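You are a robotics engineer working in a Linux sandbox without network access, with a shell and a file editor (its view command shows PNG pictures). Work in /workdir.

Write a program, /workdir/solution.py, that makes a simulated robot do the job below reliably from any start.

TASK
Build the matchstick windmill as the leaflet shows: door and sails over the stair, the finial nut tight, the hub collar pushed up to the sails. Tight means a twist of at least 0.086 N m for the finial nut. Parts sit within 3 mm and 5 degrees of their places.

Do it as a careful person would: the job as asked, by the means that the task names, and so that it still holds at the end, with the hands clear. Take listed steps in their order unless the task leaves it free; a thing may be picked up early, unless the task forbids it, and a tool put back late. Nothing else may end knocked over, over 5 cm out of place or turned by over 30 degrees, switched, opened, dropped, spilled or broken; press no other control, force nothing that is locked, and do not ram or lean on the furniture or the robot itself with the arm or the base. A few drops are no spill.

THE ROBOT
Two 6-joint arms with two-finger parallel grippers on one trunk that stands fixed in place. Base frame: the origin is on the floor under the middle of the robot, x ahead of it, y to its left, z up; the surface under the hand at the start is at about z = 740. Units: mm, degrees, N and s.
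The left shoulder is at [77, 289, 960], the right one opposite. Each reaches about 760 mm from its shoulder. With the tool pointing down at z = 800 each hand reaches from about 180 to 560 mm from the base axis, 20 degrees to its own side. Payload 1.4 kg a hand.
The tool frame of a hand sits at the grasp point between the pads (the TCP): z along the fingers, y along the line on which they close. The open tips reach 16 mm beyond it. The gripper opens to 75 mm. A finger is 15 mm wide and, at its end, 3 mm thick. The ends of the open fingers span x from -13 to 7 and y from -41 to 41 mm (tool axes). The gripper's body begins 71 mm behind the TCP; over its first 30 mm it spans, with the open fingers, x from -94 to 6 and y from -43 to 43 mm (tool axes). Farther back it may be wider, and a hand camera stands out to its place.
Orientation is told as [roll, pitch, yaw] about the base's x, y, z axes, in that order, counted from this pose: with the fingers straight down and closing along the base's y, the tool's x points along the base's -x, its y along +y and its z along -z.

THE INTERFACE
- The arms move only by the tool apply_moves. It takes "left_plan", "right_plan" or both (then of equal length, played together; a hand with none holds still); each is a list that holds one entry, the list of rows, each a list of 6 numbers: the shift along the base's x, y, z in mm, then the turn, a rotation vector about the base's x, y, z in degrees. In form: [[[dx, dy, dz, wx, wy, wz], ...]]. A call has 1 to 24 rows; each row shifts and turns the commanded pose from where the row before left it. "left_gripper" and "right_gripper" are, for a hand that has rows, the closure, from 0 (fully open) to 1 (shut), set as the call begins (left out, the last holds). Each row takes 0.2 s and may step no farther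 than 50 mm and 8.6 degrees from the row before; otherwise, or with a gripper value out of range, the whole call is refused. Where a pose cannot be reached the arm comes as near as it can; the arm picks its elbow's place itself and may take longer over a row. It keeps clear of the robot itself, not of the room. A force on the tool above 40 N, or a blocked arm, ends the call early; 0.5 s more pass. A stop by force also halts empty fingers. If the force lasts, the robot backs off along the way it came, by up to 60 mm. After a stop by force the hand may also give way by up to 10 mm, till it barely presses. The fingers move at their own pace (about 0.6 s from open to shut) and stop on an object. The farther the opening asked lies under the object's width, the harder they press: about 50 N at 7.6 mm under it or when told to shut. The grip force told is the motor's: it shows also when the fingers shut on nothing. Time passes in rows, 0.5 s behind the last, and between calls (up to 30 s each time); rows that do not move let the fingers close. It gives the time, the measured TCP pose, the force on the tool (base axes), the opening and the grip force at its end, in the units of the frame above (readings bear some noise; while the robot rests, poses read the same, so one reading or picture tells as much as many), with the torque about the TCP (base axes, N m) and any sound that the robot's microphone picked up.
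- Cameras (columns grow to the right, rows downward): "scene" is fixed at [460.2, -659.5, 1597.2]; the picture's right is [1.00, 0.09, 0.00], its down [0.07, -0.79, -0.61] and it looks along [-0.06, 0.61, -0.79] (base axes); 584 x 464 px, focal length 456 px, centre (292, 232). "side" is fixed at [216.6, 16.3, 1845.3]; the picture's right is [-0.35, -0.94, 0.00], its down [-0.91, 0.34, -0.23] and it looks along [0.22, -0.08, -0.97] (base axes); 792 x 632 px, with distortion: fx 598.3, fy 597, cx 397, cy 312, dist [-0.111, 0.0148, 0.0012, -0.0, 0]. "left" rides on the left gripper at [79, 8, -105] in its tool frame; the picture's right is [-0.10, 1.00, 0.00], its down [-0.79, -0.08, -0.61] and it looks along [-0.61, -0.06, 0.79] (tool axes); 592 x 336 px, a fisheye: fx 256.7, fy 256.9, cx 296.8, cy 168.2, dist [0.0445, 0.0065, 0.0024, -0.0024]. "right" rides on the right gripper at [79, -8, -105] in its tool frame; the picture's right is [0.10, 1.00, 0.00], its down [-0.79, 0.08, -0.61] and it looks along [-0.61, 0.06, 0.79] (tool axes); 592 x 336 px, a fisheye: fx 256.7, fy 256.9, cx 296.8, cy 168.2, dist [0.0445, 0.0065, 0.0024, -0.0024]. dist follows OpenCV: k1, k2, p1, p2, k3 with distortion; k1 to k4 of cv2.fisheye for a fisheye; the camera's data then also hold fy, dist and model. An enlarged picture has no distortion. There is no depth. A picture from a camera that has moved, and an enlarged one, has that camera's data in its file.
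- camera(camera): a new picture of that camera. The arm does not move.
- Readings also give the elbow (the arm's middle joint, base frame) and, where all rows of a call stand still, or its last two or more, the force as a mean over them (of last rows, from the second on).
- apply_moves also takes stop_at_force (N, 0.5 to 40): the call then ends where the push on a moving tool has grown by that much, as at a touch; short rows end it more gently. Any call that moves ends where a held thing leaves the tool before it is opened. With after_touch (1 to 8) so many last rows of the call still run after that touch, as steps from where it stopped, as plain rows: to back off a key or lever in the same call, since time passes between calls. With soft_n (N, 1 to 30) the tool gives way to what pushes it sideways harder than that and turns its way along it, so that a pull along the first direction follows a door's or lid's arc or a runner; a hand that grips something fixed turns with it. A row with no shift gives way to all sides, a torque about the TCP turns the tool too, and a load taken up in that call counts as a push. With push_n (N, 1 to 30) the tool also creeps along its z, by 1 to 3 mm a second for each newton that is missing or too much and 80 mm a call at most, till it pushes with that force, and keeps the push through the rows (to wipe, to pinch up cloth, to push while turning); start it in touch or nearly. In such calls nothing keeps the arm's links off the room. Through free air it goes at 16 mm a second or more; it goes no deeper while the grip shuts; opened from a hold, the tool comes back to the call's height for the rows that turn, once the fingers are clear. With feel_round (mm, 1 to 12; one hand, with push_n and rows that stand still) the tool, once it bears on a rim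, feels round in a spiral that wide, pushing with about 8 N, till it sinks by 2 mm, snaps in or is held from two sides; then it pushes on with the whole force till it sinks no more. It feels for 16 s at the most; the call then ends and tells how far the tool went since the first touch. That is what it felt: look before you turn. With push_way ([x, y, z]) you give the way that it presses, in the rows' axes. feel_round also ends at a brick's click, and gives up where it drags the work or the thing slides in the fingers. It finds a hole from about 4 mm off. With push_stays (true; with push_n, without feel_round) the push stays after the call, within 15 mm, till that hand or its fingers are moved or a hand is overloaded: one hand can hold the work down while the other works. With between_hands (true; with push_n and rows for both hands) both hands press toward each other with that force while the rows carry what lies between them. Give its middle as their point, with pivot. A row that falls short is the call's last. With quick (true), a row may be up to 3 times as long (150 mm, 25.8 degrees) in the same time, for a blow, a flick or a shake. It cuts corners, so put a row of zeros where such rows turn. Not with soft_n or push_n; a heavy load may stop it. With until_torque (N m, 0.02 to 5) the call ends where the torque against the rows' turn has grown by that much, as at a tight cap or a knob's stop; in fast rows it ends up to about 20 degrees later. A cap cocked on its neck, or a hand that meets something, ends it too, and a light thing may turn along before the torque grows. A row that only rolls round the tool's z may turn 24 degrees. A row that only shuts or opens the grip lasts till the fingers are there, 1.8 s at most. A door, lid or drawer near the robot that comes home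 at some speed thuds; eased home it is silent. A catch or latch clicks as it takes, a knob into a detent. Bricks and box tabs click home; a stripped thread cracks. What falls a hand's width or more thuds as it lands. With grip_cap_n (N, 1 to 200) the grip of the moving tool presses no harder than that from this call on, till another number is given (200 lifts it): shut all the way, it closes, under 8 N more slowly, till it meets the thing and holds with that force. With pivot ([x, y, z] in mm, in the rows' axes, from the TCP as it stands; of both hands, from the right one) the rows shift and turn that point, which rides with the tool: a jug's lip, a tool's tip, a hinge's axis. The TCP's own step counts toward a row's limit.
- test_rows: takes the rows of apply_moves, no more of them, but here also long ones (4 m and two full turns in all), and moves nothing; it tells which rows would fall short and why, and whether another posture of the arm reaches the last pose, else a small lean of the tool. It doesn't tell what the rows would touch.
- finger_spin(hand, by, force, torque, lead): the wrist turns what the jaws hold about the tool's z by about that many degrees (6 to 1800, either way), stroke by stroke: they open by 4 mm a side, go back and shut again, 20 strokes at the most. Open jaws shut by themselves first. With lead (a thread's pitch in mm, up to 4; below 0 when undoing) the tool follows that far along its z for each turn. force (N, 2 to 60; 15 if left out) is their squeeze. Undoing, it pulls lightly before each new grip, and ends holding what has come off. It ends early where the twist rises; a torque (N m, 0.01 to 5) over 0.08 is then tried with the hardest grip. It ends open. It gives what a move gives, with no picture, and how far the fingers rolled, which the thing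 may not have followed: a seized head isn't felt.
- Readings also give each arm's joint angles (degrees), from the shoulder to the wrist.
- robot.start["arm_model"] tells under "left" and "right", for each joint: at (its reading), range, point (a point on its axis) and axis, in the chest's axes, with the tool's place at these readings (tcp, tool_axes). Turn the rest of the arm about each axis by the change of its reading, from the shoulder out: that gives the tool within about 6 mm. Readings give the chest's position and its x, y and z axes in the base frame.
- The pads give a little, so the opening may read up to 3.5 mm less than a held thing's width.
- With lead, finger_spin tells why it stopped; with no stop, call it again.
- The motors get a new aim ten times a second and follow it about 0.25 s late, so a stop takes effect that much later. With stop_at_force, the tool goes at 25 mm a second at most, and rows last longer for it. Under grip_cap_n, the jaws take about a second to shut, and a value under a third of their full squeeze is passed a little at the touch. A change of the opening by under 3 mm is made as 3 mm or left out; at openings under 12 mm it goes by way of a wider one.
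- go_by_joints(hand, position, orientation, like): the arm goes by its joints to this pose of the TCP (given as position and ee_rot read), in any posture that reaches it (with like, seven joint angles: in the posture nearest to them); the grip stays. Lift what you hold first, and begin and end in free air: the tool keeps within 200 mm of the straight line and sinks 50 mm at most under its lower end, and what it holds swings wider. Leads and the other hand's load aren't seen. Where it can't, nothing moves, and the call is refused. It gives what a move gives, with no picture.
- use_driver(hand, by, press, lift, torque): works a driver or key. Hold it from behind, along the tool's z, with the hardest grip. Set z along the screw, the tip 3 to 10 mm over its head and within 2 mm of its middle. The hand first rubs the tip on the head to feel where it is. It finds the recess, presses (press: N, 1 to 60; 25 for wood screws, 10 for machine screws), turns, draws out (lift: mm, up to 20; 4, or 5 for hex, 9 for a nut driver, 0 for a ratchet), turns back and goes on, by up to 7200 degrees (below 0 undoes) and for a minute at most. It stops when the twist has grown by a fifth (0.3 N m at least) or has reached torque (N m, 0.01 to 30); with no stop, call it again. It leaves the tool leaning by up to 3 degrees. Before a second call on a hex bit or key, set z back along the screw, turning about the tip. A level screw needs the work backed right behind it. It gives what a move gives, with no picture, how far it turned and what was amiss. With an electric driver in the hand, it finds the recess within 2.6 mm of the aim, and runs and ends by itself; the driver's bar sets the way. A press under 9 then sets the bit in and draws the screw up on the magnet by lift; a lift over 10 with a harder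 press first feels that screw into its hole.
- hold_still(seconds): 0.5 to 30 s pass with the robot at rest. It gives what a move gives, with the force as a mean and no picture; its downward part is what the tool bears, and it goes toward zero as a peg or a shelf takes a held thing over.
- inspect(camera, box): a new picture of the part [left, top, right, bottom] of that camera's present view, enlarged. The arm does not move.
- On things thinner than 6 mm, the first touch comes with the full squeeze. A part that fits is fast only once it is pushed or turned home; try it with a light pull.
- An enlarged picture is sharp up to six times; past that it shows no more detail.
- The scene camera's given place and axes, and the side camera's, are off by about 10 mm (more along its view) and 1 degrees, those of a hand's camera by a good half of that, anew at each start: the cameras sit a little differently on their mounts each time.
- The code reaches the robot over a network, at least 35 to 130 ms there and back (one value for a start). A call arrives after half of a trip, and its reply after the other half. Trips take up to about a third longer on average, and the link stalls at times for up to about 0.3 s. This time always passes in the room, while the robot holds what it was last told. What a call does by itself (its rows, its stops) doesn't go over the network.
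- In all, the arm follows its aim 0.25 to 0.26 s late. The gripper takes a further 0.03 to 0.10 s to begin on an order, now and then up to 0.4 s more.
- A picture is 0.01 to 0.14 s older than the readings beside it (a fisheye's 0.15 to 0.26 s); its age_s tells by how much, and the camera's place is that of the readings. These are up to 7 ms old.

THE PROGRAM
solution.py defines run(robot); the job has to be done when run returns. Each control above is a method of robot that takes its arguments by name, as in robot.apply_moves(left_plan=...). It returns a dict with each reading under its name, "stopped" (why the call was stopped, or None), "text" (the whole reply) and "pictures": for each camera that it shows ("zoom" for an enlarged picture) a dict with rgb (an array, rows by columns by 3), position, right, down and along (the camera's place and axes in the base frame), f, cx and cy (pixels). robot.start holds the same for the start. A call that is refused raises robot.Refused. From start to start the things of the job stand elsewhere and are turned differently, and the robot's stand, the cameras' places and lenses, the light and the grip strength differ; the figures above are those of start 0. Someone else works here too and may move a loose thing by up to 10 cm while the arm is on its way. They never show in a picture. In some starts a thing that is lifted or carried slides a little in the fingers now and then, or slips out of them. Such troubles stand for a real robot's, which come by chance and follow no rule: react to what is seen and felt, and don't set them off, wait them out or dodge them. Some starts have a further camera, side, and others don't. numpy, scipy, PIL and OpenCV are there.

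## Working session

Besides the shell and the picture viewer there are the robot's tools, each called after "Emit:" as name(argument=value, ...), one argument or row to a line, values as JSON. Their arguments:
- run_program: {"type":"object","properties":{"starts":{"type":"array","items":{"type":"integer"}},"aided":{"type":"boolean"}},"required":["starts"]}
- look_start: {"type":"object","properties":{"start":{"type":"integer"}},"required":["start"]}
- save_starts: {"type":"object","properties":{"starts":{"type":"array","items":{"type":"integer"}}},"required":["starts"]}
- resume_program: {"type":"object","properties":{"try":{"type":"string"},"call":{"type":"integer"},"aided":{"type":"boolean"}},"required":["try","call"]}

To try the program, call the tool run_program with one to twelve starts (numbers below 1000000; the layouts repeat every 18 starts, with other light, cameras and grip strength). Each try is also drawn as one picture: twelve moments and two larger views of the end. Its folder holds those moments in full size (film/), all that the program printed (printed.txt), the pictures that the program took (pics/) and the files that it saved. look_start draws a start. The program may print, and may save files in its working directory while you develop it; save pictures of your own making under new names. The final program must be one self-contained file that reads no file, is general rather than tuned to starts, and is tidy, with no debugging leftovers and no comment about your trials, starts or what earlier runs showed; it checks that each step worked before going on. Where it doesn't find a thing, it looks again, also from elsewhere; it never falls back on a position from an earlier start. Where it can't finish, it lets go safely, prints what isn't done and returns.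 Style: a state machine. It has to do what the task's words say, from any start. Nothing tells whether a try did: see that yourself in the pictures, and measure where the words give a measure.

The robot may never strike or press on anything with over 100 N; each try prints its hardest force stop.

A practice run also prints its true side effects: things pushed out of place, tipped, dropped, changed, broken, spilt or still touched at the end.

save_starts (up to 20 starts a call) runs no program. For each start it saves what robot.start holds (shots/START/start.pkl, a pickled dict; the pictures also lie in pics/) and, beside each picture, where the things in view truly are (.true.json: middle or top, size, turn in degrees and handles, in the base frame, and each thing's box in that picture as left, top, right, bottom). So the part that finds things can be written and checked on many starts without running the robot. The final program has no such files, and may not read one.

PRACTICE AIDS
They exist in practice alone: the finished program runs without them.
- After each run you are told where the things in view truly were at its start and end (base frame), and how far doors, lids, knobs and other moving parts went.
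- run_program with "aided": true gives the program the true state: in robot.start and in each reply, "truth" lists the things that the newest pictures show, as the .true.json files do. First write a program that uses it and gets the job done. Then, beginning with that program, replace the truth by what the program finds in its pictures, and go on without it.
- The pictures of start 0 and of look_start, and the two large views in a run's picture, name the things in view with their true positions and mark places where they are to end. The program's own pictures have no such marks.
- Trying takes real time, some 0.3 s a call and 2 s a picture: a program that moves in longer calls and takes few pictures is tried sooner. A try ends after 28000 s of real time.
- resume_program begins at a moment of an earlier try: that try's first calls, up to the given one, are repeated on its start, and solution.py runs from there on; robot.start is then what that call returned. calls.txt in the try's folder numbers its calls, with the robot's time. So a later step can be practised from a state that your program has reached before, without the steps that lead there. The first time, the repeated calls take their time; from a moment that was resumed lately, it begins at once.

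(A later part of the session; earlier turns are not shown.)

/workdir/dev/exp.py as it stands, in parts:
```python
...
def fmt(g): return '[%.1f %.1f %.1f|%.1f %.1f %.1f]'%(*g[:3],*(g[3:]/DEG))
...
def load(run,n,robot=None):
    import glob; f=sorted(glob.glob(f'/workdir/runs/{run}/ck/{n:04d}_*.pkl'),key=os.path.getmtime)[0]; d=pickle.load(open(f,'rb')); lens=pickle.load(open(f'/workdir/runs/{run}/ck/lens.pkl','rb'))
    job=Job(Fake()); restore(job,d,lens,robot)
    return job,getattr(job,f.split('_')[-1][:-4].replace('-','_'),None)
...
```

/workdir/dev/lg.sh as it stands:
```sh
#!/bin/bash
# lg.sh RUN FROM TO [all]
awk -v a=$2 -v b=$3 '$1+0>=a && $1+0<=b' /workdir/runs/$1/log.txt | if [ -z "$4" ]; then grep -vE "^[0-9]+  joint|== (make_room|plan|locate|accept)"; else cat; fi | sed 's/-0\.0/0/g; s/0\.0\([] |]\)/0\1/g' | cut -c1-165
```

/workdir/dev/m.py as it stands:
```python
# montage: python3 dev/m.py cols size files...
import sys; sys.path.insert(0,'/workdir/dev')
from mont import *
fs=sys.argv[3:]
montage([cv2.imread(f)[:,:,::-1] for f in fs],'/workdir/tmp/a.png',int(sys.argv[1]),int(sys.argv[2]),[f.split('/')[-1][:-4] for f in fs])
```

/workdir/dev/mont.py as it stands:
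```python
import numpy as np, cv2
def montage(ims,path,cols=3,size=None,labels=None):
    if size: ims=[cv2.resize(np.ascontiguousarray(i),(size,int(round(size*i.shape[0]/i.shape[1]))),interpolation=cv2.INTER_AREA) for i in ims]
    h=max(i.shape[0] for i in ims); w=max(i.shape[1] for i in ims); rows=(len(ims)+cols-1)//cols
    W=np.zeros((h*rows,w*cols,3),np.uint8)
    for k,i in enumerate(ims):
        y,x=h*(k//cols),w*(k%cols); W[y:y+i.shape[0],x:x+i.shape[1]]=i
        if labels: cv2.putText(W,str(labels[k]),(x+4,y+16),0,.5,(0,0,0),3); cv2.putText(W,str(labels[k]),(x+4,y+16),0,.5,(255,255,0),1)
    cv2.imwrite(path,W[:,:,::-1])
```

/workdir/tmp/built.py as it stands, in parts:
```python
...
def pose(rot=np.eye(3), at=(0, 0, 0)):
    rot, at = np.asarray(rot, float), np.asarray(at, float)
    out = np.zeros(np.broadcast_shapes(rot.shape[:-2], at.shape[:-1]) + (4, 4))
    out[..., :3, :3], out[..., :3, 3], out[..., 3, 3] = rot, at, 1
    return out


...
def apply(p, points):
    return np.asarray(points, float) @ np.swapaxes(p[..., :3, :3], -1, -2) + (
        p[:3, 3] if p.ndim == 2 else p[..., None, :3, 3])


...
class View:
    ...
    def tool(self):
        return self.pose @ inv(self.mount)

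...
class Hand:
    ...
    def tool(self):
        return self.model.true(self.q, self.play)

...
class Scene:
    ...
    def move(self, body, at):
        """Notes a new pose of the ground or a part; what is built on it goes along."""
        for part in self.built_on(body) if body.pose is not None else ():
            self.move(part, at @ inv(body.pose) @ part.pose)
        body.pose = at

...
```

```bash
cd /workdir; dev/lg.sh 047_start46 755 812 | cut -c1-220; ls runs/047_start46/o | grep -E '^0(76|77)'
```

```text
755   rel* [17.8 -0.2 0|-0.1 0.1 -1.2]
755  push 1.2 1.2 [-4.7 -3.   2.3]
758   rel* [18.0 -0.2 -0.1|0 0.6 -1.1]
758  push 1.0 0.7 [-2.9 -1.2  0.6]
758 == let_go wind shaft 1783s
762  seat 0.8 aside 0.1 abs [-0.4 -2.3 -1.4|0.2 -2.3 3.1]
762  plan L cost 23.1 w 5 open 11 21 lean 40 q [  0.  37.  71.  69.  52. -87.]
762 == take red sail 1790s
767  confirm [0 -0.1 0|0.1 0 0.1] s0.74 c1.1 cam 0.89/178
769  missed [-1.0 0.2 0.8|-0.1 -0.1 -0.1]
771  closed 0 5
771 !! the fingers have not closed on the red sail as they should close_on<grip<take<take<run
771 == recover red sail 1800s
774  plan L cost 29.1 w 5 open 11 21 lean 40 q [  0.  37.  71.  70.  52. -87.]
774 == take red sail 1802s
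777  confirm [0 0.1 0|0.1 0 -1.0] s0.73 c1.3 cam 0.86/150
779  missed [1.9 -0.3 1.6|0.1 0.1 -0.1]
781  closed 0 5
781 !! the fingers have not closed on the red sail as they should close_on<grip<take<take<run
781 == recover red sail 1807s
785  plan L cost 35.2 w 5 open 11 21 lean 40 q [  0.  37.  71.  70.  52. -87.]
785 == take red sail 1810s
788  confirm [0 0.1 0|0 0 0] s0.74 c1.1 cam 0.86/144
790  missed [2.3 -0.8 1.4|0 0.2 -0.1]
792  closed 0 5
792 !! the fingers have not closed on the red sail as they should close_on<grip<take<take<run
792 == recover red sail 1814s
796 == review red sail 1816s
801  mill sta 0.4/1.8(0.9) doo 0.1/2.0(0.9) wid 0.3/0.7(0.9) gal 0.3/0.6(0.7) med 0.4/1.7(1.0) nar 0.4/3.6(1.0) hea 0.9/3.5(0.9) roo 0.7/3.4(0.9) fin 0.6/2.2(0.8) ta
801  plan L cost 41.6 w 5 open 11 21 lean 40 q [  0.  37.  71.  70.  52. -88.]
801 == take red sail 1826s
805  confirm [0 0 0|0 0 0] s0.81 c1.3 cam 0.89/175
807  missed [-1.8 0.5 0.4|-0.1 -0.1 0.1]
809  closed 0 5
809 !! the fingers have not closed on the red sail as they should close_on<grip<take<take<run
809 == recover red sail 1836s
0762_joint0_wind.jpg
0762_joint1_wind.jpg
0767_confirm_red .jpg
0777_confirm_red .jpg
```

```bash
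cd /workdir; python3 dev/m.py 2 700 runs/047_start46/o/0767_confirm* runs/047_start46/o/0777_confirm*; grep -n "^76[89]\|^77[01]" runs/047_start46/calls.txt | cut -c1-300; ls runs/047_start46 runs/047_start46/r | head -20
```

```text
768:768 1573.6 s apply_moves
769:769 1574.8 s apply_moves
770:770 1575.8 s apply_moves
771:771 1577.0 s apply_moves
runs/047_start46:
calls.txt
ck
film
film.png
log.txt
o
pics
printed.txt
r
solution.py

runs/047_start46/r:
0001.pkl
0002.pkl
0003.pkl
0004.pkl
0005.pkl
0006.pkl
0007.pkl
```

View /workdir/tmp/a.png

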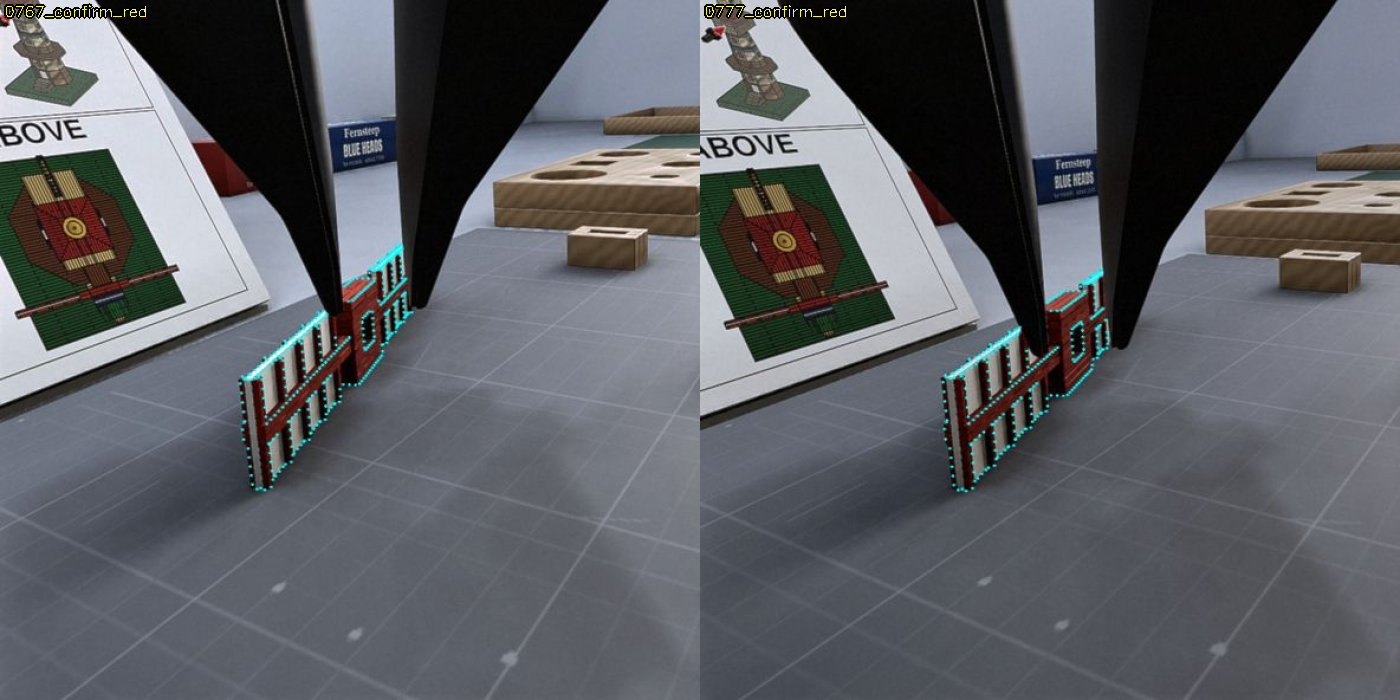

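```bash
cd /workdir; export OMP_NUM_THREADS=1 OPENBLAS_NUM_THREADS=1; cat dev/exp.py | head -150; ls runs/047_start46/pics | sed -n '1,3p;$p'; ls runs/047_start46/pics | wc -l
```

```text
import sys,os,pickle,time,re,builtins,traceback; sys.path[:0]=[os.environ.get('SRC','/workdir/src'),'/workdir/dev']
from n_job import *
import truth as TR
np.set_printoptions(precision=1, suppress=True, linewidth=170)
def fmt(g): return '[%.1f %.1f %.1f|%.1f %.1f %.1f]'%(*g[:3],*(g[3:]/DEG))
KNOWN=re.compile(r'^(t:|left_|right_|chest |(left|right) joints allow)')
class G: offline=False; rec=None; log=None; job=None; t0=time.time(); stop=None; pics=True; last=None; ev=[]
def w(*a):
    if G.log is None: G.log=open('log.txt','w',buffering=1) if '/runs/' in os.getcwd() else sys.stdout
    print(G.rec.n if G.rec else '',*a,file=G.log)
class Rec:
    def __init__(s,robot,n=0): s.robot=robot; s.n=n; s.start=robot.start; s.Refused=robot.Refused; G.rec=s
    def __getattr__(s,name):
        f=getattr(s.robot,name)
        def call(**k):
            r=f(**k); s.n+=1; s.last=r
            if not G.offline:
                os.makedirs('r',exist_ok=True); d=dict(r); d['pictures']={c:dict(p,rgb=cv2.imencode('.png',np.asarray(p['rgb']),[16,1])[1]) for c,p in r.get('pictures',{}).items()}
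                pickle.dump((name,k,d),open('r/%04d.pkl'%s.n,'wb'))
                if name=='apply_moves':
                    h='left' if 'left_plan' in k else 'right'; F=np.array(r[h+'_ft_force'])
                    if norm(F)>14: w('  <force>',h,F)
            x=[l for l in r['text'].split('\n') if l.strip() and not KNOWN.match(l)]
            if name not in('inspect','camera') and (x or r['stopped']): w('  <%s> %s'%(name,' '.join(x)[:170]))
            return r
        return call
def overlay(view,bodies,others,name):
    if not G.pics or not G.rec: return
    im=view.rgb.copy(); e=Edges(view,bodies,list(others)+view.screens)
    for u in view.project(e.points): cv2.circle(im,tuple((u*8).round().astype(int)),5,(0,255,255),-1,cv2.LINE_AA,3)
    o='/workdir/tmp/o' if G.offline else 'o'; os.makedirs(o,exist_ok=True); cv2.imwrite(o+'/%04d_%s.jpg'%(G.rec.n,name),im[::-1,::-1,::-1],[1,80])
def cams(V): return 'cam '+' '.join('%.2f/%d'%(v.fit.share,v.fit.count) for v in V)
class Done(Exception): pass
def snapshot(job):
    S=job.scene; P=job.parts
    H=[{k:v for k,v in h.__dict__.items() if k not in('robot','load','lens','reply')} for h in S.hands]
    L=[h.load and (P.index(h.load.part),h.load.grasp,h.load.pose) for h in S.hands]
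    R=[{k:v for k,v in h.reply.items() if k!='pictures'} for h in S.hands]; m=job.move
    d=dict(H=H,L=L,R=R,lens=[h.lens for h in S.hands],board=S.board.pose,ground=S.ground.pose,P=[(p.pose,p.built,p.in_holder,p.last_place,p.handled) for p in P],done=job.done,n=G.rec.n,part=job.part and P.index(job.part),
           move=m and (S.hands.index(m.hand),m.grasp,(m.pick_opening,m.leave_opening),m.source,m.target,m.final))
    return d
def save(job,tag):
    d=snapshot(job); os.makedirs('ck',exist_ok=True)
    if not os.path.exists('ck/lens.pkl'): pickle.dump(d['lens'],open('ck/lens.pkl','wb'))
    del d['lens']; pickle.dump(d,open('ck/%04d_%s.pkl'%(G.rec.n,tag),'wb'))
class Fake:
    Refused=KeyError
    def __init__(s): s.start=pickle.load(open('/workdir/shots/0/start.pkl','rb'))
def load(run,n,robot=None):
    import glob; f=sorted(glob.glob(f'/workdir/runs/{run}/ck/{n:04d}_*.pkl'),key=os.path.getmtime)[0]; d=pickle.load(open(f,'rb')); lens=pickle.load(open(f'/workdir/runs/{run}/ck/lens.pkl','rb'))
    job=Job(Fake()); restore(job,d,lens,robot)
    return job,getattr(job,f.split('_')[-1][:-4].replace('-','_'),None)
def restore(job,d,lens,robot):
    S=job.scene; P=job.parts; rec=robot and Rec(robot,d['n']); S.robot=rec or S.robot; G.job=job
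    for h,x,l,r,le in zip(S.hands,d['H'],d['L'],d['R'],lens):
        h.__dict__.update(x); h.robot=rec; h.reply=r; h.lens=le; h.load=l and Load(P[l[0]],l[1],l[2])
    S.set_board(d['board']); S.ground.pose=d['ground']; job.done=d['done']; job.part=None if d['part'] is None else P[d['part']]
    if 'survey' in job.done: S.keep_out=[S.surroundings]
    for p,x in zip(P,d['P']):
        p.pose,p.built,p.in_holder,p.last_place=x[:4]; p.handled=x[4] if len(x)>4 else p.built; p.in_holder=p.in_holder and p.pose is not None
        if p.handled: p.holder=None
    m=d['move']; job.move=m and Move(*([] if 'src_041' in os.environ.get('SRC','') else [job.part]),S.hands[m[0]],*m[1:])
def note(kind,*a):
    S=G.job and G.job.scene
    if kind=='state':
        job,st=a; G.job=job; n=st.__name__
        if n!='choose':
            w('==',n,job.part.name if job.part else '','%.0fs'%(time.time()-G.t0)); G.last=n
            if G.rec and not G.offline: save(job,n.replace('_','-'))
        if G.stop and G.stop(job,n): raise Done
    elif kind=='trouble':
        tb=traceback.extract_tb(a[0].__traceback__); w('!!',a[0],'<'.join(t.name for t in tb[::-1][:5])); G.ev.append('%d %s: %s'%(G.rec.n,G.last,str(a[0])[:70]))
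    elif kind=='seen':
        p,s=a; w(' seen',p.name,(p.centre-S.board.pose[:3,3]) if S else '','up',p.pose[2,:3].round(2).tolist(),'s%.2f c%.1f lead %.1f n%d'%(s.share,s.colour,s.lead,len(s.evidence)))
        if S: overlay(s.evidence[0].view,[p],S.bodies([p]),'seen_'+p.name[:4])
    elif kind=='confirm':
        p,s=a; w(' confirm',fmt(gap(p.pose,s.pose)),'s%.2f c%.1f'%(s.share,s.colour),cams([s.evidence[0].view])); overlay(s.evidence[0].view,[Body(p.shape,s.pose)],S.bodies([p]),'confirm_'+p.name[:4])
    elif kind=='load':
        p,s,at,n=a; w(' load',fmt(gap(at,s.pose)),'s%.2f c%.1f n%d'%(s.share,s.colour,n),cams([e.view for e in s.evidence]))
        for k,e in enumerate(s.evidence): overlay(e.view,[Body(p.shape,s.pose)],S.bodies([p]),'load%d_'%k+p.name[:4])
    elif kind=='joint':
        p,at,F,V=a; H=[h for h in F if isinstance(h,Hand)]; f,g=F[p],F[p.parent]
        w(' joint own',fmt(gap(at,f.pose)),'%.2f'%f.share,'par',fmt(gap(p.parent.pose,g.pose)),'%.2f'%g.share,*['hand %s %.2f'%(fmt(gap(h.tool,F[h].pose)),F[h].share) for h in H],' '.join('%.1f'%F[b].share for b in F if b not in (p,p.parent,*H)))
        B=[Body(b.gripper().shape if b in H else b.shape,x.pose) for b,x in F.items()]
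        for k,v in enumerate(V):
            v=copy.copy(v); v.screens=[s for s in v.screens if s.shape not in [b.shape for b in B]]; overlay(v,B,S.standing(list(F)),'joint%d_'%k+p.name[:4])
    elif kind=='measured':
        p,st=a; R=p.parent.pose[:3,:3]; off=(apply(p.pose,p.mouth)-apply(p.skew()@p.goal(p.gate),p.mouth))@(p.skew()[:3,:3]@R); w('  rel%s'%('*' if st else ''),fmt(np.r_[off,gap(p.skew()@p.goal(),p.pose)[3:]]))
    elif kind=='mill':
        B,F,V=a; w(' mill',' '.join('%s %.1f/%.1f(%.1f)'%(p.name[:3],norm(apply(p.place(),p.shape.centre)-apply(f.pose,p.shape.centre)),p.apart(p.place(),f.pose)[1],f.share) for p,f in zip(B,F)),cams(V))
        for k,v in enumerate(V): overlay(v,[Body(p.shape,f.pose) for p,f in zip(B,F)],S.standing(B),'mill%d'%k)
    elif kind=='plan':
        pl,m=a; T=m.target@m.grasp.tool; w(' plan',''.join('LR'[h] for _,h,_ in pl.legs),'cost %.1f'%pl.cost,'w',m.grasp.width,'open',m.pick_opening,m.leave_opening,'lean %.0f'%(np.arccos(-T[2,2])/DEG),'q',(m.hand.model.joints(T)/DEG).round())
    elif kind=='bymill': a[0].expected and w(' bymill %.2f/%d'%(a[0].share,a[0].count),fmt(a[1]))
    elif kind=='missed': w(' missed',fmt(a[0]))
    elif kind=='seat': w(' seat %.1f aside %.1f abs'%a[1:],fmt(gap(a[0].place(),a[0].pose)))
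    else: w(' '+kind,*[round(float(x),1) if isinstance(x,(float,np.floating)) else x for x in a])
builtins.note=note
def start_no(): return int(re.search(r'start(\d+)',os.getcwd()).group(1))
def seed(S,i):
    T=TR.things(i); B=TR.board_of(T); Q=TR.poses(T,B,S.parts); off=S.board.pose@inv(shift(*B,752))
    for p in S.parts: p.pose=off@Q[p.name] if p.name in Q else None
def drive(robot,resume=None,stop=None,before=None):
    G.stop=stop
    try:
        if resume: job,state=load(*resume,robot)
        else: job=Job(Rec(robot)); state=None
        G.job=job
        if before: state=before(job) or state
        job.run(state)
    except Done: print('stopped at',G.last,job.part and job.part.name)
    except Exception: t=traceback.format_exc(); w(t); print(''.join(t.splitlines(True)[-5:]))
    print('calls',G.rec.n,'%.0fs'%(time.time()-G.t0))
class Replay:
    Refused=KeyError
    def __init__(s,run,n): s.run=run; s.n=n; s.start=None
    def __getattr__(s,name):
        def call(**k):
            s.n+=1; f=f'/workdir/runs/{s.run}/r/{s.n:04d}.pkl'
            if not os.path.exists(f) or s.n>G.until: raise Done
            nm,kk,d=pickle.load(open(f,'rb'))
            if nm!=name: print('diverged at',s.n,nm,name); raise Done
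            for p in d['pictures'].values(): p['rgb']=cv2.imdecode(p['rgb'],1)
            return d
        return call
def replay(run,n,until=1e9,state=None,stop=None):
    """runs the job offline from checkpoint n on the recorded replies"""
    G.offline=True; G.until=until; G.stop=stop; job,st=load(run,n,Replay(run,n))
    try: job.run(getattr(job,state) if state else st)
    except Done: pass
    return job
000_left.json
000_left.png
000_right.json
866_zoom.png
502
```

```bash
cd /workdir; cat src/g_hand.py
```

```text
from f_space import *

# ----------------------------------------------------------------------------
# A hand: its moves against the joints' friction, its grip and its camera
# ----------------------------------------------------------------------------

FULL_OPENING = 75.0
PAD = np.array([0.0, 0.0, 10.0])
# For each joint: its dead band by friction, the run-up that it needs, and how its stops scatter.
FRICTION = np.radians([0.35, 1.15, 0.7, 0.65, 0.65, 0.6])
RUN_UP = np.radians([0.6, 1.0, 1.0, 1.2, 0.9, 1.0])
SCATTER = np.radians([0.12, 0.35, 0.35, 0.17, 0.1, 0.2])
# How far it trails its command when it creeps down or up, and what share of a row's step comes on top.
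TRAIL = np.radians([[-0.37, -0.62, -0.88, -0.68, -0.62, -0.48], [0.33, 0.72, 0.68, 0.48, 0.55, 0.48]])
DRAG = np.array([0.05, 0.45, 0.1, 0.4, 0.35, 0.35])


class Trouble(Exception):
    """A step did not work."""


class NoWay(Trouble):
    """An arm cannot get to a pose."""


class Stopped(Trouble):
    """A move ended early."""


class Load:
    """A part in a hand: the grasp that was meant, and the part's pose in the tool's frame."""

    def __init__(self, part, grasp, at):
        self.part, self.grasp, self.pose = part, grasp, at

    def centred(self):
        """The pose with the gripped faces flat on the pads and midway between them."""
        tools = self.pose @ np.array([grasp.tool for grasp in self.part.grasps])
        tool = tools[np.argmax(tools[:, 1, 1] - norm(tools[:, :3, 3]) / 2000)]
        flat = about(PAD, aligning(tool[:3, 1], Y))
        return shift(-(flat @ tool)[1, 3] * Y) @ flat @ self.pose

    def slip(self): return gap(self.centred() @ inv(self.pose) @ shift(PAD), shift(PAD))  #dev


@functools.lru_cache(200)
def gripper_shape(side, opening):
    """Each side has a shape of its own, by which its gripper is told from the other."""
    return Shape(finger_solids(opening) + [PALM], 3, traced=4)


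def camera_pose(picture):
    u, _, v = np.linalg.svd(np.c_[picture["right"], picture["down"], picture["along"]])
    return pose(u @ v, picture["position"])


class Hand:
    """One arm with its gripper and camera. Poses are true ones unless they are called read."""

    def __init__(self, robot, name):
        self.robot, self.name, self.side = robot, name, SIDES[name]
        self.model, self.play = ArmModel(self.side), np.zeros(6)
        self.read(robot.start)
        self.command, self.in_step = self.q.copy(), True
        self.trail = TRAIL.copy()
        self.lens = robot.start["pictures"][name]
        self.read_mount = inv(self.reading) @ camera_pose(self.lens)
        self.mount_error, self.mount_known = np.eye(4), False
        rgb = self.lens["rgb"].reshape(-1, 3) + 1.0
        rgb = rgb[rgb.max(1) > np.percentile(rgb.max(1), 35)]
        self.gain = 1 / np.median(rgb / rgb.mean(1, keepdims=True), 0)
        self.load = None

    def read(self, reply):
        angles = Rotation.from_euler("xyz", reply[f"{self.name}_ee_rot"], degrees=True)
        self.reading = pose(angles.as_matrix() @ DOWN, reply[f"{self.name}_position"])
        self.q = inverse(self.side, self.reading)
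        self.opening = reply[f"{self.name}_grip_width"]
        self.force = np.array(reply[f"{self.name}_ft_force"])
        self.reply = reply

    @property
    def tool(self):
        return self.model.true(self.q, self.play)

    @property
    def mount(self):
        return self.mount_error @ self.read_mount

    def bearing(self, point):
        """The heading from the shoulder toward a point."""
        return np.arctan2(*(point - shoulder(self.side))[1::-1])

    def gripper(self):
        return Body(gripper_shape(self.side, round(self.opening * 4) / 4), self.tool)

    def arm(self, q=None):
        """The beam and the arm's links, from the shoulder out."""
        stand, frames = self.model.ends(self.model.x)[0], links(self.side, self.q if q is None else q)
        return [Body(BEAM, stand @ shift(BEAM_MIDDLE))] + [Body(s, stand @ frames[k]) for k, s in LINK_SHAPES.items()]

    def outline(self):
        return [self.gripper()] + self.arm()[1:]

    # Moves

    def run(self, commands, **options):
        """Plays a list of joint commands, split where one is too long for a row."""
        steps = []
        for before, command in itertools.pairwise([self.command, *commands]):
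            steps.extend(joint_line(self.side, before, command, 48))
        for first in range(0, len(steps), 24):
            chunk, before = np.array(steps[first:first + 24]), self.q
            tools = forward(self.side, np.vstack([self.command, chunk]))
            rows = gaps(tools[:-1], tools[1:]) / np.r_[1, 1, 1, DEG, DEG, DEG]
            self.read(self.robot.apply_moves(**{f"{self.name}_plan": [rows.tolist()]}, **options))
            self.command = chunk[-1]
            self.track_backlash(before, chunk)
            if self.reply["stopped"]:
                self.command = self.q.copy()
                raise Stopped(f"the {self.name} arm was stopped: {self.reply['stopped']}")
            if "out of reach" in self.reply["text"]:
                self.reset()
                raise NoWay(f"the {self.name} arm fell short")

    def reset(self):
        """Sets the commanded pose outright, after a call that has left it somewhere near the hand."""
        self.command, before = self.q.copy(), self.q
        angles = Rotation.from_matrix(self.reading[:3, :3] @ DOWN).as_euler("xyz", degrees=True)
        try:
            self.read(self.robot.go_by_joints(hand=self.name, position=self.reading[:3, 3].tolist(),
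                                              orientation=angles.tolist(), like=self.reply[f"{self.name}_joint angles"]))
            self.in_step = True
        except self.robot.Refused:
            self.in_step = False
        self.track_backlash(before, [self.command])

    def track_backlash(self, before, commands):
        motor = [before]
        for command in commands:
            motor.append(np.clip(motor[-1], command - self.trail[1], command - self.trail[0]))
        steps = np.diff(motor, axis=0)
        made, wanted = self.q - before, motor[-1] - before
        one_way = np.abs(steps).sum(0) < np.abs(wanted) + 0.1 * DEG
        for step in np.where(one_way, made / len(steps), steps):
            self.play = np.clip(self.play + step / ArmModel.BACKLASH, -1, 1)

    def follow(self, path, **options):
        """Goes through joint readings, leading each joint by as much as it trails."""
        way, run, commands = np.zeros(6), np.zeros(6), []
        for step, q in zip(np.diff([self.q, *path], axis=0), path):
            way, run = np.clip(way + step / (0.25 * FRICTION), -1, 1), np.where(run * step < 0, 0, run) + step
            drag = DRAG * np.clip(step, -DEG, DEG)
            commands.append(q + self.trail.mean(0) + way * np.diff(self.trail, axis=0)[0] / 2 + drag)
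        self.run(commands, **options)
        for joint in np.flatnonzero((np.abs(run) > 2 * FRICTION) & (np.abs(step) < DEG)):
            k, trailed = int(run[joint] > 0), (self.command - self.q - drag)[joint]
            self.trail[k, joint] += 0.08 * np.clip(trailed - self.trail[k, joint], -0.4 * DEG, 0.4 * DEG)

    def joints_along(self, tools):
        """Joint readings for a row of poses that begins where the hand is."""
        path, play = self.model.joints(tools, self.play), [self.play]
        for step in np.diff(np.vstack([self.q, path]), axis=0):
            play.append(np.clip(play[-1] + step / ArmModel.BACKLASH, -1, 1))
        return self.model.joints(tools, np.array(play[1:]))

    def glide(self, tool, step=6.0):
        """Goes straight to a pose, by step mm a row and more slowly at the end."""
        way = gap(self.tool, tool)
        near = moved(self.tool, way * max(1 - step / 3 / (norm(way[:3]) + 1e-6), 0))
        self.follow(self.joints_along(np.vstack([straight(self.tool, near, step), straight(near, tool, 1.1)])))

    def peck(self, point, spot, way, beyond):
        """Carries a point of the tool through a spot and some way beyond, by turning one joint alone."""
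        driver, rate, rest = self.line_up(point, spot, way)
        command, length = rest.copy(), (spot - apply(self.tool, point)) @ way + beyond
        command[driver] = self.q[driver] + rate * length + np.sign(rate) * FRICTION[driver] * 1.3
        self.run([*np.linspace(rest, command, 5), command])

    def line_up(self, point, spot, way, tolerance=0.45):
        """Sets two joints so that a turn of a third carries a point of the tool through a spot.

        A joint cannot make a small step, for it sticks and then slips; so it takes a run-up, from
        the side away from the work, until it happens to stop in the right place. Gives the third
        joint and its turn for a millimetre along way.
        """
        slopes = jacobian(self.side, self.q, apply(self.tool, point))[:3].T
        driver = int(np.argmax(np.abs(unit(slopes) @ way) - 0.1 * (norm(slopes) < 300) - (norm(slopes) < 120)))
        pair = list(max(itertools.combinations(np.delete(np.arange(5), driver), 2), key=lambda two: abs(
            np.linalg.det(unit(slopes[[driver, *two]]))) / (norm(slopes) * SCATTER)[list(two)].sum()))
        sides = np.where(slopes @ way > 0, 1.0, -1.0)
        rest, lead = self.q.copy(), FRICTION * 1.25
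        for attempt in range(14):
            turns = np.zeros(6)
            for _ in range(2):
                reached = apply(self.model.true(self.q + turns, self.play), point)
                turns[[driver] + pair] += np.linalg.solve(slopes[[driver] + pair].T, spot - reached)
            across = (slopes - np.outer(slopes @ way / (slopes[driver] @ way), slopes[driver])) * turns[:, None]
            if norm(across.sum(0)) < tolerance * (1 + attempt / 14):
                break
            moving = [j for j in pair if norm(across[j]) > 0.6 * tolerance] or pair
            play = np.where(np.isin(np.arange(6), moving), sides, self.play)
            wanted = self.q + turns + ArmModel.BACKLASH * (play - self.play)
            back, fore = rest.copy(), rest.copy()
            back[moving] = (wanted - sides * (RUN_UP + FRICTION))[moving]
            fore[moving] = (wanted + sides * lead)[moving]
            self.run([back, back, back, fore, fore])
            self.play[moving] = sides[moving]
            lead[moving] += 0.6 * (sides * (wanted - self.q))[moving]
            rest[moving] = (self.q + 0.3 * sides * FRICTION)[moving]
        return driver, 1 / (slopes[driver] @ way), rest

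    def grip(self, opening, **options):
        closure = float(np.clip(1 - opening / FULL_OPENING, 0, 1))
        self.run([self.command], **{f"{self.name}_gripper": closure}, **options)

    def squeeze(self, force):
        self.grip(0, grip_cap_n=force)
        if self.reply[f"{self.name}_grasp_force"] < 0.6 * force:
            self.run([self.command] * 3)

    def back_off(self, distance):
        self.glide(self.tool @ shift(0, 0, -distance))

    # The camera

    def picture(self, point, radius):
        """An enlarged view of a ball in the room."""
        lens, local = self.lens, apply(inv(self.tool @ self.mount), point)
        off = np.arctan2(norm(local[:2]), local[2])
        off *= 1 + sum(k * off ** (2 * n + 2) for n, k in enumerate(lens["dist"]))
        middle = unit(local[:2]) * off * lens["f"] + [lens["cx"], lens["cy"]]
        size = np.array(lens["rgb"].shape[1::-1])
        half = np.clip(np.arctan2(radius, norm(local)) * lens["f"], 50, size[1] / 2)
        middle = np.clip(middle, half, size - half)
        frame = np.r_[middle - half, middle + half].round().astype(int).tolist()
        picture = self.robot.inspect(camera=self.name, box=frame)["pictures"]["zoom"]
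        mount = self.mount_error @ inv(self.reading) @ camera_pose(picture)
        mount[:3, 3] = self.mount[:3, 3]
        return View(picture, self.tool, mount, point, self.gain, [self.gripper(), *self.arm()[:3]])
```

```bash
cd /workdir; export OMP_NUM_THREADS=1 OPENBLAS_NUM_THREADS=1; cat > dev/t40.py <<'E'
from exp import *
job,st=load('047_start46',762)
import glob
f=glob.glob('/workdir/runs/047_start46/ck/0762_take*')[0]; d=pickle.load(open(f,'rb')); g=d['move'][1]
print('tip in part',apply(g.tool,[0,0,16]),apply(g.tool,[6,0,16]),apply(g.tool,[-6.9,0,16]),'z axis',g.tool[:3,2].round(2),'cost',g.cost)
print(job.part.pose.round(2))
for n in (769,770,771,780,781):
    nm,k,r=pickle.load(open(f'/workdir/runs/047_start46/r/{n:04d}.pkl','rb')); print(n,{a:b for a,b in k.items() if 'plan' not in a},r['left_grip_width'],r['left_grasp_force'],list(r['pictures']))
E
cd dev; python3 t40.py; cd ..; grep -h "closed [0-9.]* 5$" runs/04[3-7]*/log.txt | awk '{print $3}' | sort -n | uniq -c | tr '\n' ';'; grep -B12 -h "closed [0-9.]* 5$" runs/047*/log.txt | grep -E "== take|closed" | cut -c1-60 | paste - - | head -30
```

```text
tip in part [ 0.  46.5 -3.5] [-0.  51.1 -7.4] [ 0.  41.2  0.9] z axis [ 0.  -0.6 -0.8] cost 2.9886860272489466
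[[  1.   -0.1  -0.  518.1]
 [  0.1   1.   -0.  189.2]
 [  0.    0.    1.  916. ]
 [  0.    0.    0.    1. ]]
769 {} 11.8 0.2 []
770 {'left_gripper': 1.0, 'grip_cap_n': 25.0} 0.0 0.0 []
771 {} 0.0 0.1 []
780 {'left_gripper': 1.0, 'grip_cap_n': 25.0} 0.0 9.4 []
781 {} 0.0 9.8 []
      4 0.0;      3 4.2;      2 4.3;      1 4.4;      3 4.5;      5 4.6;      2 4.7;      2 4.8;639 == take tail vane 1723s	645  closed 4.7 5
737 == take red sail 1881s	745  closed 4.3 5
804 == take blue sail 2044s	812  closed 4.7 5
586 == take tail vane 1499s	596 == take tail vane 1512s
603  closed 4.6 5	613 == take tail vane 1539s
620  closed 4.6 5	790 == take blue sail 1846s
796  closed 4.6 5	676 == take tail vane 1698s
682  closed 4.4 5	694 == take tail vane 1726s
702  closed 4.8 5	768 == take red sail 1850s
775  closed 4.2 5	825 == take blue sail 1984s
833  closed 4.3 5	749 == take tail vane 2166s
756  closed 4.6 5	662 == take tail vane 1623s
668  closed 4.8 5	678 == take tail vane 1651s
686  closed 4.5 5	762 == take red sail 1790s
771  closed 0.0 5	771 !! the fingers have not closed on the red sail as they s
774 == take red sail 1802s	781  closed 0.0 5
781 !! the fingers have not closed on the red sail as they s	785 == take red sail 1810s
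792  closed 0.0 5	792 !! the fingers have not closed on the red sail as they s
801 == take red sail 1826s	809  closed 0.0 5
756 == take tail vane 2070s	765  closed 4.6 5
847 == take red sail 2214s	855  closed 4.2 5
906 == take blue sail 2370s	914  closed 4.5 5
```

```bash
cd /workdir; export OMP_NUM_THREADS=1 OPENBLAS_NUM_THREADS=1; cat > dev/t40.py <<'E'
from exp import *
import glob
for n in (762,771,781):
    f=glob.glob(f'/workdir/runs/047_start46/ck/0{n}_*')
    for x in f:
        d=pickle.load(open(x,'rb')); print(x[-16:],d['part'])
job,st=load('047_start46',771)
p=job.parts[11]; h=job.scene.hands[0]
print(p.pose.round(2)); print('board',job.scene.board.pose[:3,3])
print('tool',h.tool.round(2), h.q/DEG, 'reading',h.reading[:3,3])
T=inv(p.pose)@h.tool
print('tip in part',apply(T,[0,0,16]),'z',T[:3,2].round(2),'y',T[:3,1].round(2))
print(fmt(gap(p.pose,job.move.source)))
E
cd dev; python3 t40.py; cd ..; grep -n "red sail" runs/047_start46/log.txt | head
```

```text
/0762_accept.pkl 10
ck/0762_take.pkl 11
62_make-room.pkl 11
/0762_locate.pkl 11
ck/0762_plan.pkl 11
0771_recover.pkl 11
0781_recover.pkl 11
[[  0.9  -0.3   0.  608.3]
 [  0.3   0.9   0.  -31.8]
 [ -0.   -0.    1.  764. ]
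 [  0.    0.    0.    1. ]]
board [523.  191.2 752. ]
tool [[ -0.5   0.8   0.4 572. ]
 [  0.6   0.6  -0.5  13.4]
 [ -0.6  -0.   -0.8 772.6]
 [  0.    0.    0.    1. ]] [ 28.1  62.2  63.7  16.8  76.8 -20.7] reading [577.8  -2.6 772. ]
tip in part [-16.7  44.6  -3.8] z [ 0.2 -0.6 -0.8] y [0.9 0.3 0. ]
[0.0 0.1 0.0|-0.1 -0.0 19.9]
10:53  seen red sail [  85.2 -222.9   12. ] up [-0.0, -0.0, 1.0] s0.71 c1.3 lead 175.9 n4
566:762 == locate red sail 1789s
567:762 == make_room red sail 1789s
568:762 == plan red sail 1789s
570:762 == take red sail 1790s
574:771 !! the fingers have not closed on the red sail as they should close_on<grip<take<take<run
575:771 == recover red sail 1800s
576:774 == locate red sail 1801s
577:774 == make_room red sail 1801s
578:774 == plan red sail 1801s
```

```bash
cd /workdir; dev/lg.sh 047_start44 738 790 all | cut -c1-200 | head -50; python3 dev/m.py 3 450 runs/047_start44/o/07[5-6]*; ls runs/047_start44/o/07[5-6]*; grep -n "def about" -A6 src/a_geometry.py
```

```text
743  mill sta 0.7/2.3(0.8) doo 0.7/1.9(0.9) wid 1.2/2.5(0.9) gal 1.3/1.9(0.7) med 1.7/0.7(0.9) nar 1.7/0.8(0.9) hea 2.2/0.5(0.8) roo 2.1/3.1(0.8) fin 1.4/3.5(0.7) ca
743  yaws [-1.8 -2.5 -1.9 -0.7 -0.5  1.1]
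743 == locate tail vane 2157s
746  holder 0.7 1.2
746  seen tail vane [  69.5 -365.2   26.4] up [01, 01, 1.0] s0.73 c1.2 lead inf n1
749  holder 0.6 1.1
749  seen tail vane [  70.1 -364.6   26.2] up [02, 01, 1.0] s0.64 c1.1 lead inf n2
749 == make_room tail vane 2165s
749 == plan tail vane 2165s
749  plan RL cost 29.1 w 5 open 21 21 lean 5 q [ 33.  45.  91.  50.  90. -22.]
749 == take tail vane 2166s
753  confirm [-0.1 -0.4 -0.1|-0.9 -0.1 0.1] s0.61 c0.9 cam 0.81/75
755  missed [-1.3 3.8 0.5|0.3 -0.2 -1.1]
756  closed 4.6 5
758  load [-0.7 -0.1 0.1|-0.2 0.5 0] s0.60 c1.2 n1 cam 0.86/83
758 == plan tail vane 2178s
758  plan RL cost 26.9 w 5 open None 21 lean 5 q [ 33.  45.  92.  49.  90. -22.]
758 == set_down tail vane 2180s
761  load [3.0 4.5 -3.1|10.2 -5.7 0.3] s0.78 c1.3 n5 cam 0.77/123
767  confirm [0.1 -0.1 0|0 0 0.3] s0.42 c0.6 cam 0.77/75
767  seen tail vane [-119.2 -215.3   18.1] up [0.38, 0.0, -0.92] s0.88 c1.1 lead 4.1 n1
767 == locate tail vane 2198s
767 == make_room tail vane 2198s
767 == plan tail vane 2203s
767 !! no hand can take the tail vane to its place plan<to_seat<plan<run
767 == recover tail vane 2204s
770 == locate tail vane 2207s
770 == make_room tail vane 2207s
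770 == plan tail vane 2211s
770 !! no hand can take the tail vane to its place plan<to_seat<plan<run
770 == recover tail vane 2212s
773 == locate tail vane 2216s
773 == make_room tail vane 2216s
773 == plan tail vane 2219s
773 !! no hand can take the tail vane to its place plan<to_seat<plan<run
773 == recover tail vane 2220s
776 == review tail vane 2223s
781  mill sta 0.6/1.9(0.8) doo 0.6/2.2(0.9) wid 1.0/2.2(0.9) gal 1.4/1.9(0.7) med 1.7/0.6(0.9) nar 1.6/0.8(0.9) hea 2.2/0.7(0.8) roo 2.0/3.5(0.8) fin 1.6/3.1(0.6) ca
781  yaws [-2.1 -2.2 -1.8 -0.5 -0.3  1.4]
781 == locate tail vane 2233s
781 == make_room tail vane 2233s
781 == plan tail vane 2237s
781 !! no hand can take the tail vane to its place plan<to_seat<plan<run
781 == recover tail vane 2238s
783 == locate tail vane 2241s
783 == make_room tail vane 2241s
783 == plan tail vane 2245s
783 !! no hand can take the tail vane to its place plan<to_seat<plan<run
783 == recover tail vane 2247s
785 == locate tail vane 2249s
runs/047_start44/o/0753_confirm_tail.jpg
runs/047_start44/o/0758_load0_tail.jpg
runs/047_start44/o/0761_load0_tail.jpg
runs/047_start44/o/0767_confirm_tail.jpg
runs/047_start44/o/0767_seen_tail.jpg
67:def about(centre, rot):
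68-    """The motion that turns by rot about the point centre."""
69-    return pose(rot, centre - rot @ centre)
70-
71-
72-def gap(a, b):
73-    """Shift and rotation vector that lead from pose a to pose b."""
```

View /workdir/tmp/a.png

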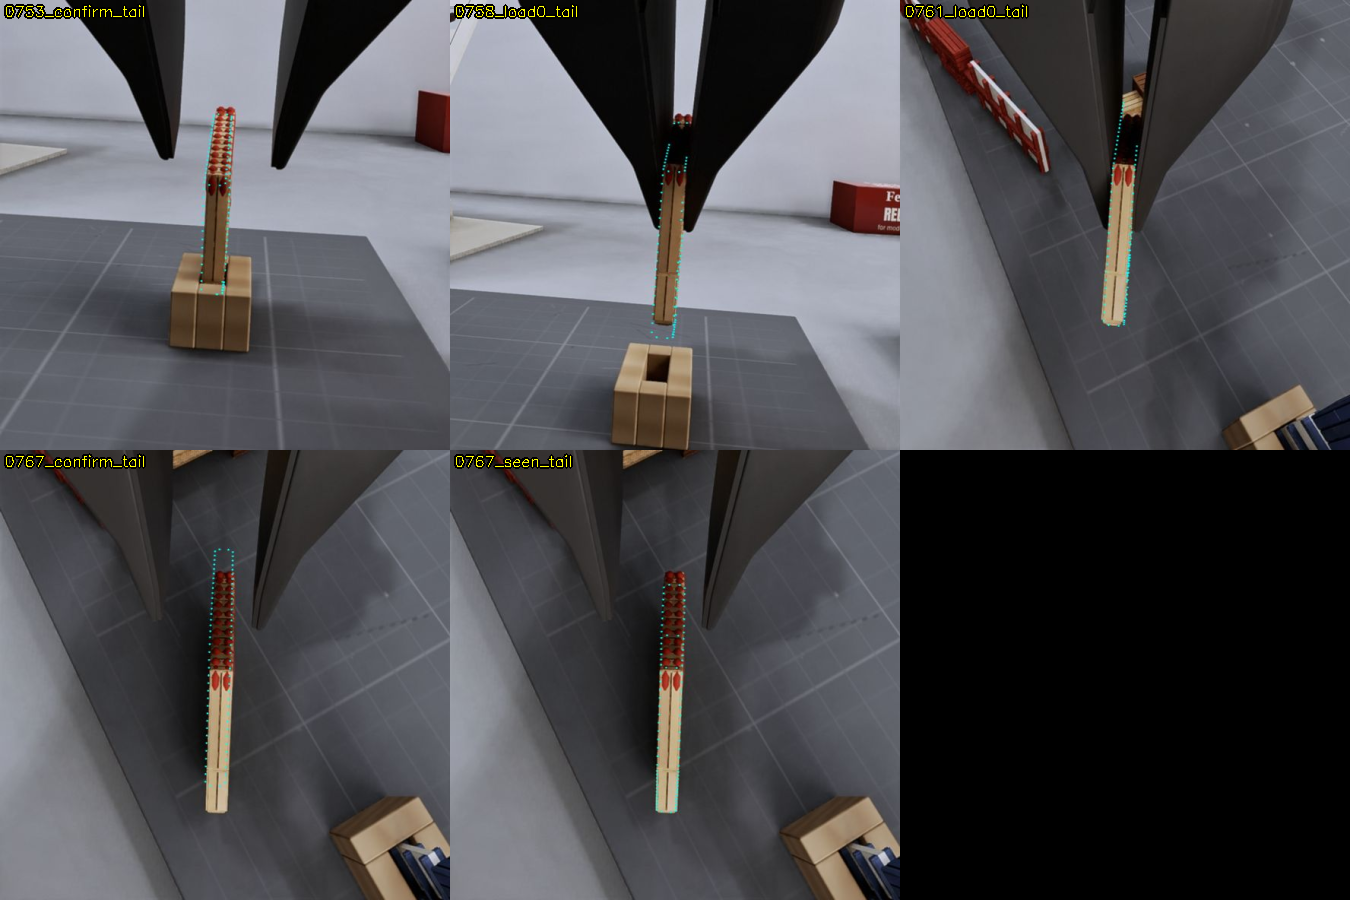

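```bash
cd /workdir; ls runs/047_start37/o | grep tail | head -20; ls runs/047_start39/o | grep tail | head -40 | tr '\n' ' '; python3 dev/m.py 3 500 runs/047_start37/o/06[5]*joint1_tail* runs/047_start39/o/*seen_tail* 
```

```text
0636_seen_tail.jpg
0639_seen_tail.jpg
0643_confirm_tail.jpg
0648_load0_tail.jpg
0653_joint0_tail.jpg
0653_joint1_tail.jpg
0653_load0_tail.jpg
0653_load1_tail.jpg
0656_joint0_tail.jpg
0656_joint1_tail.jpg
0668_joint0_tail.jpg
0668_joint1_tail.jpg
0671_joint0_tail.jpg
0671_joint1_tail.jpg
0687_joint0_tail.jpg
0687_joint1_tail.jpg
0690_joint0_tail.jpg
0690_joint1_tail.jpg
0694_joint0_tail.jpg
0694_joint1_tail.jpg
0583_seen_tail.jpg 0586_seen_tail.jpg 0591_confirm_tail.jpg 0601_confirm_tail.jpg 0605_load0_tail.jpg 0608_load0_tail.jpg 0613_confirm_tail.jpg 0618_confirm_tail.jpg 0622_load0_tail.jpg 0628_joint0_tail.jpg 0628_joint1_tail.jpg 0628_load0_tail.jpg 0628_load1_tail.jpg 0635_joint0_tail.jpg 0635_joint1_tail.jpg 0635_load0_tail.jpg 0635_load1_tail.jpg 0638_joint0_tail.jpg 0638_joint1_tail.jpg 0647_joint0_tail.jpg 0647_joint1_tail.jpg 0650_joint0_tail.jpg 0650_joint1_tail.jpg 0654_joint0_tail.jpg 0654_joint1_tail.jpg 
```

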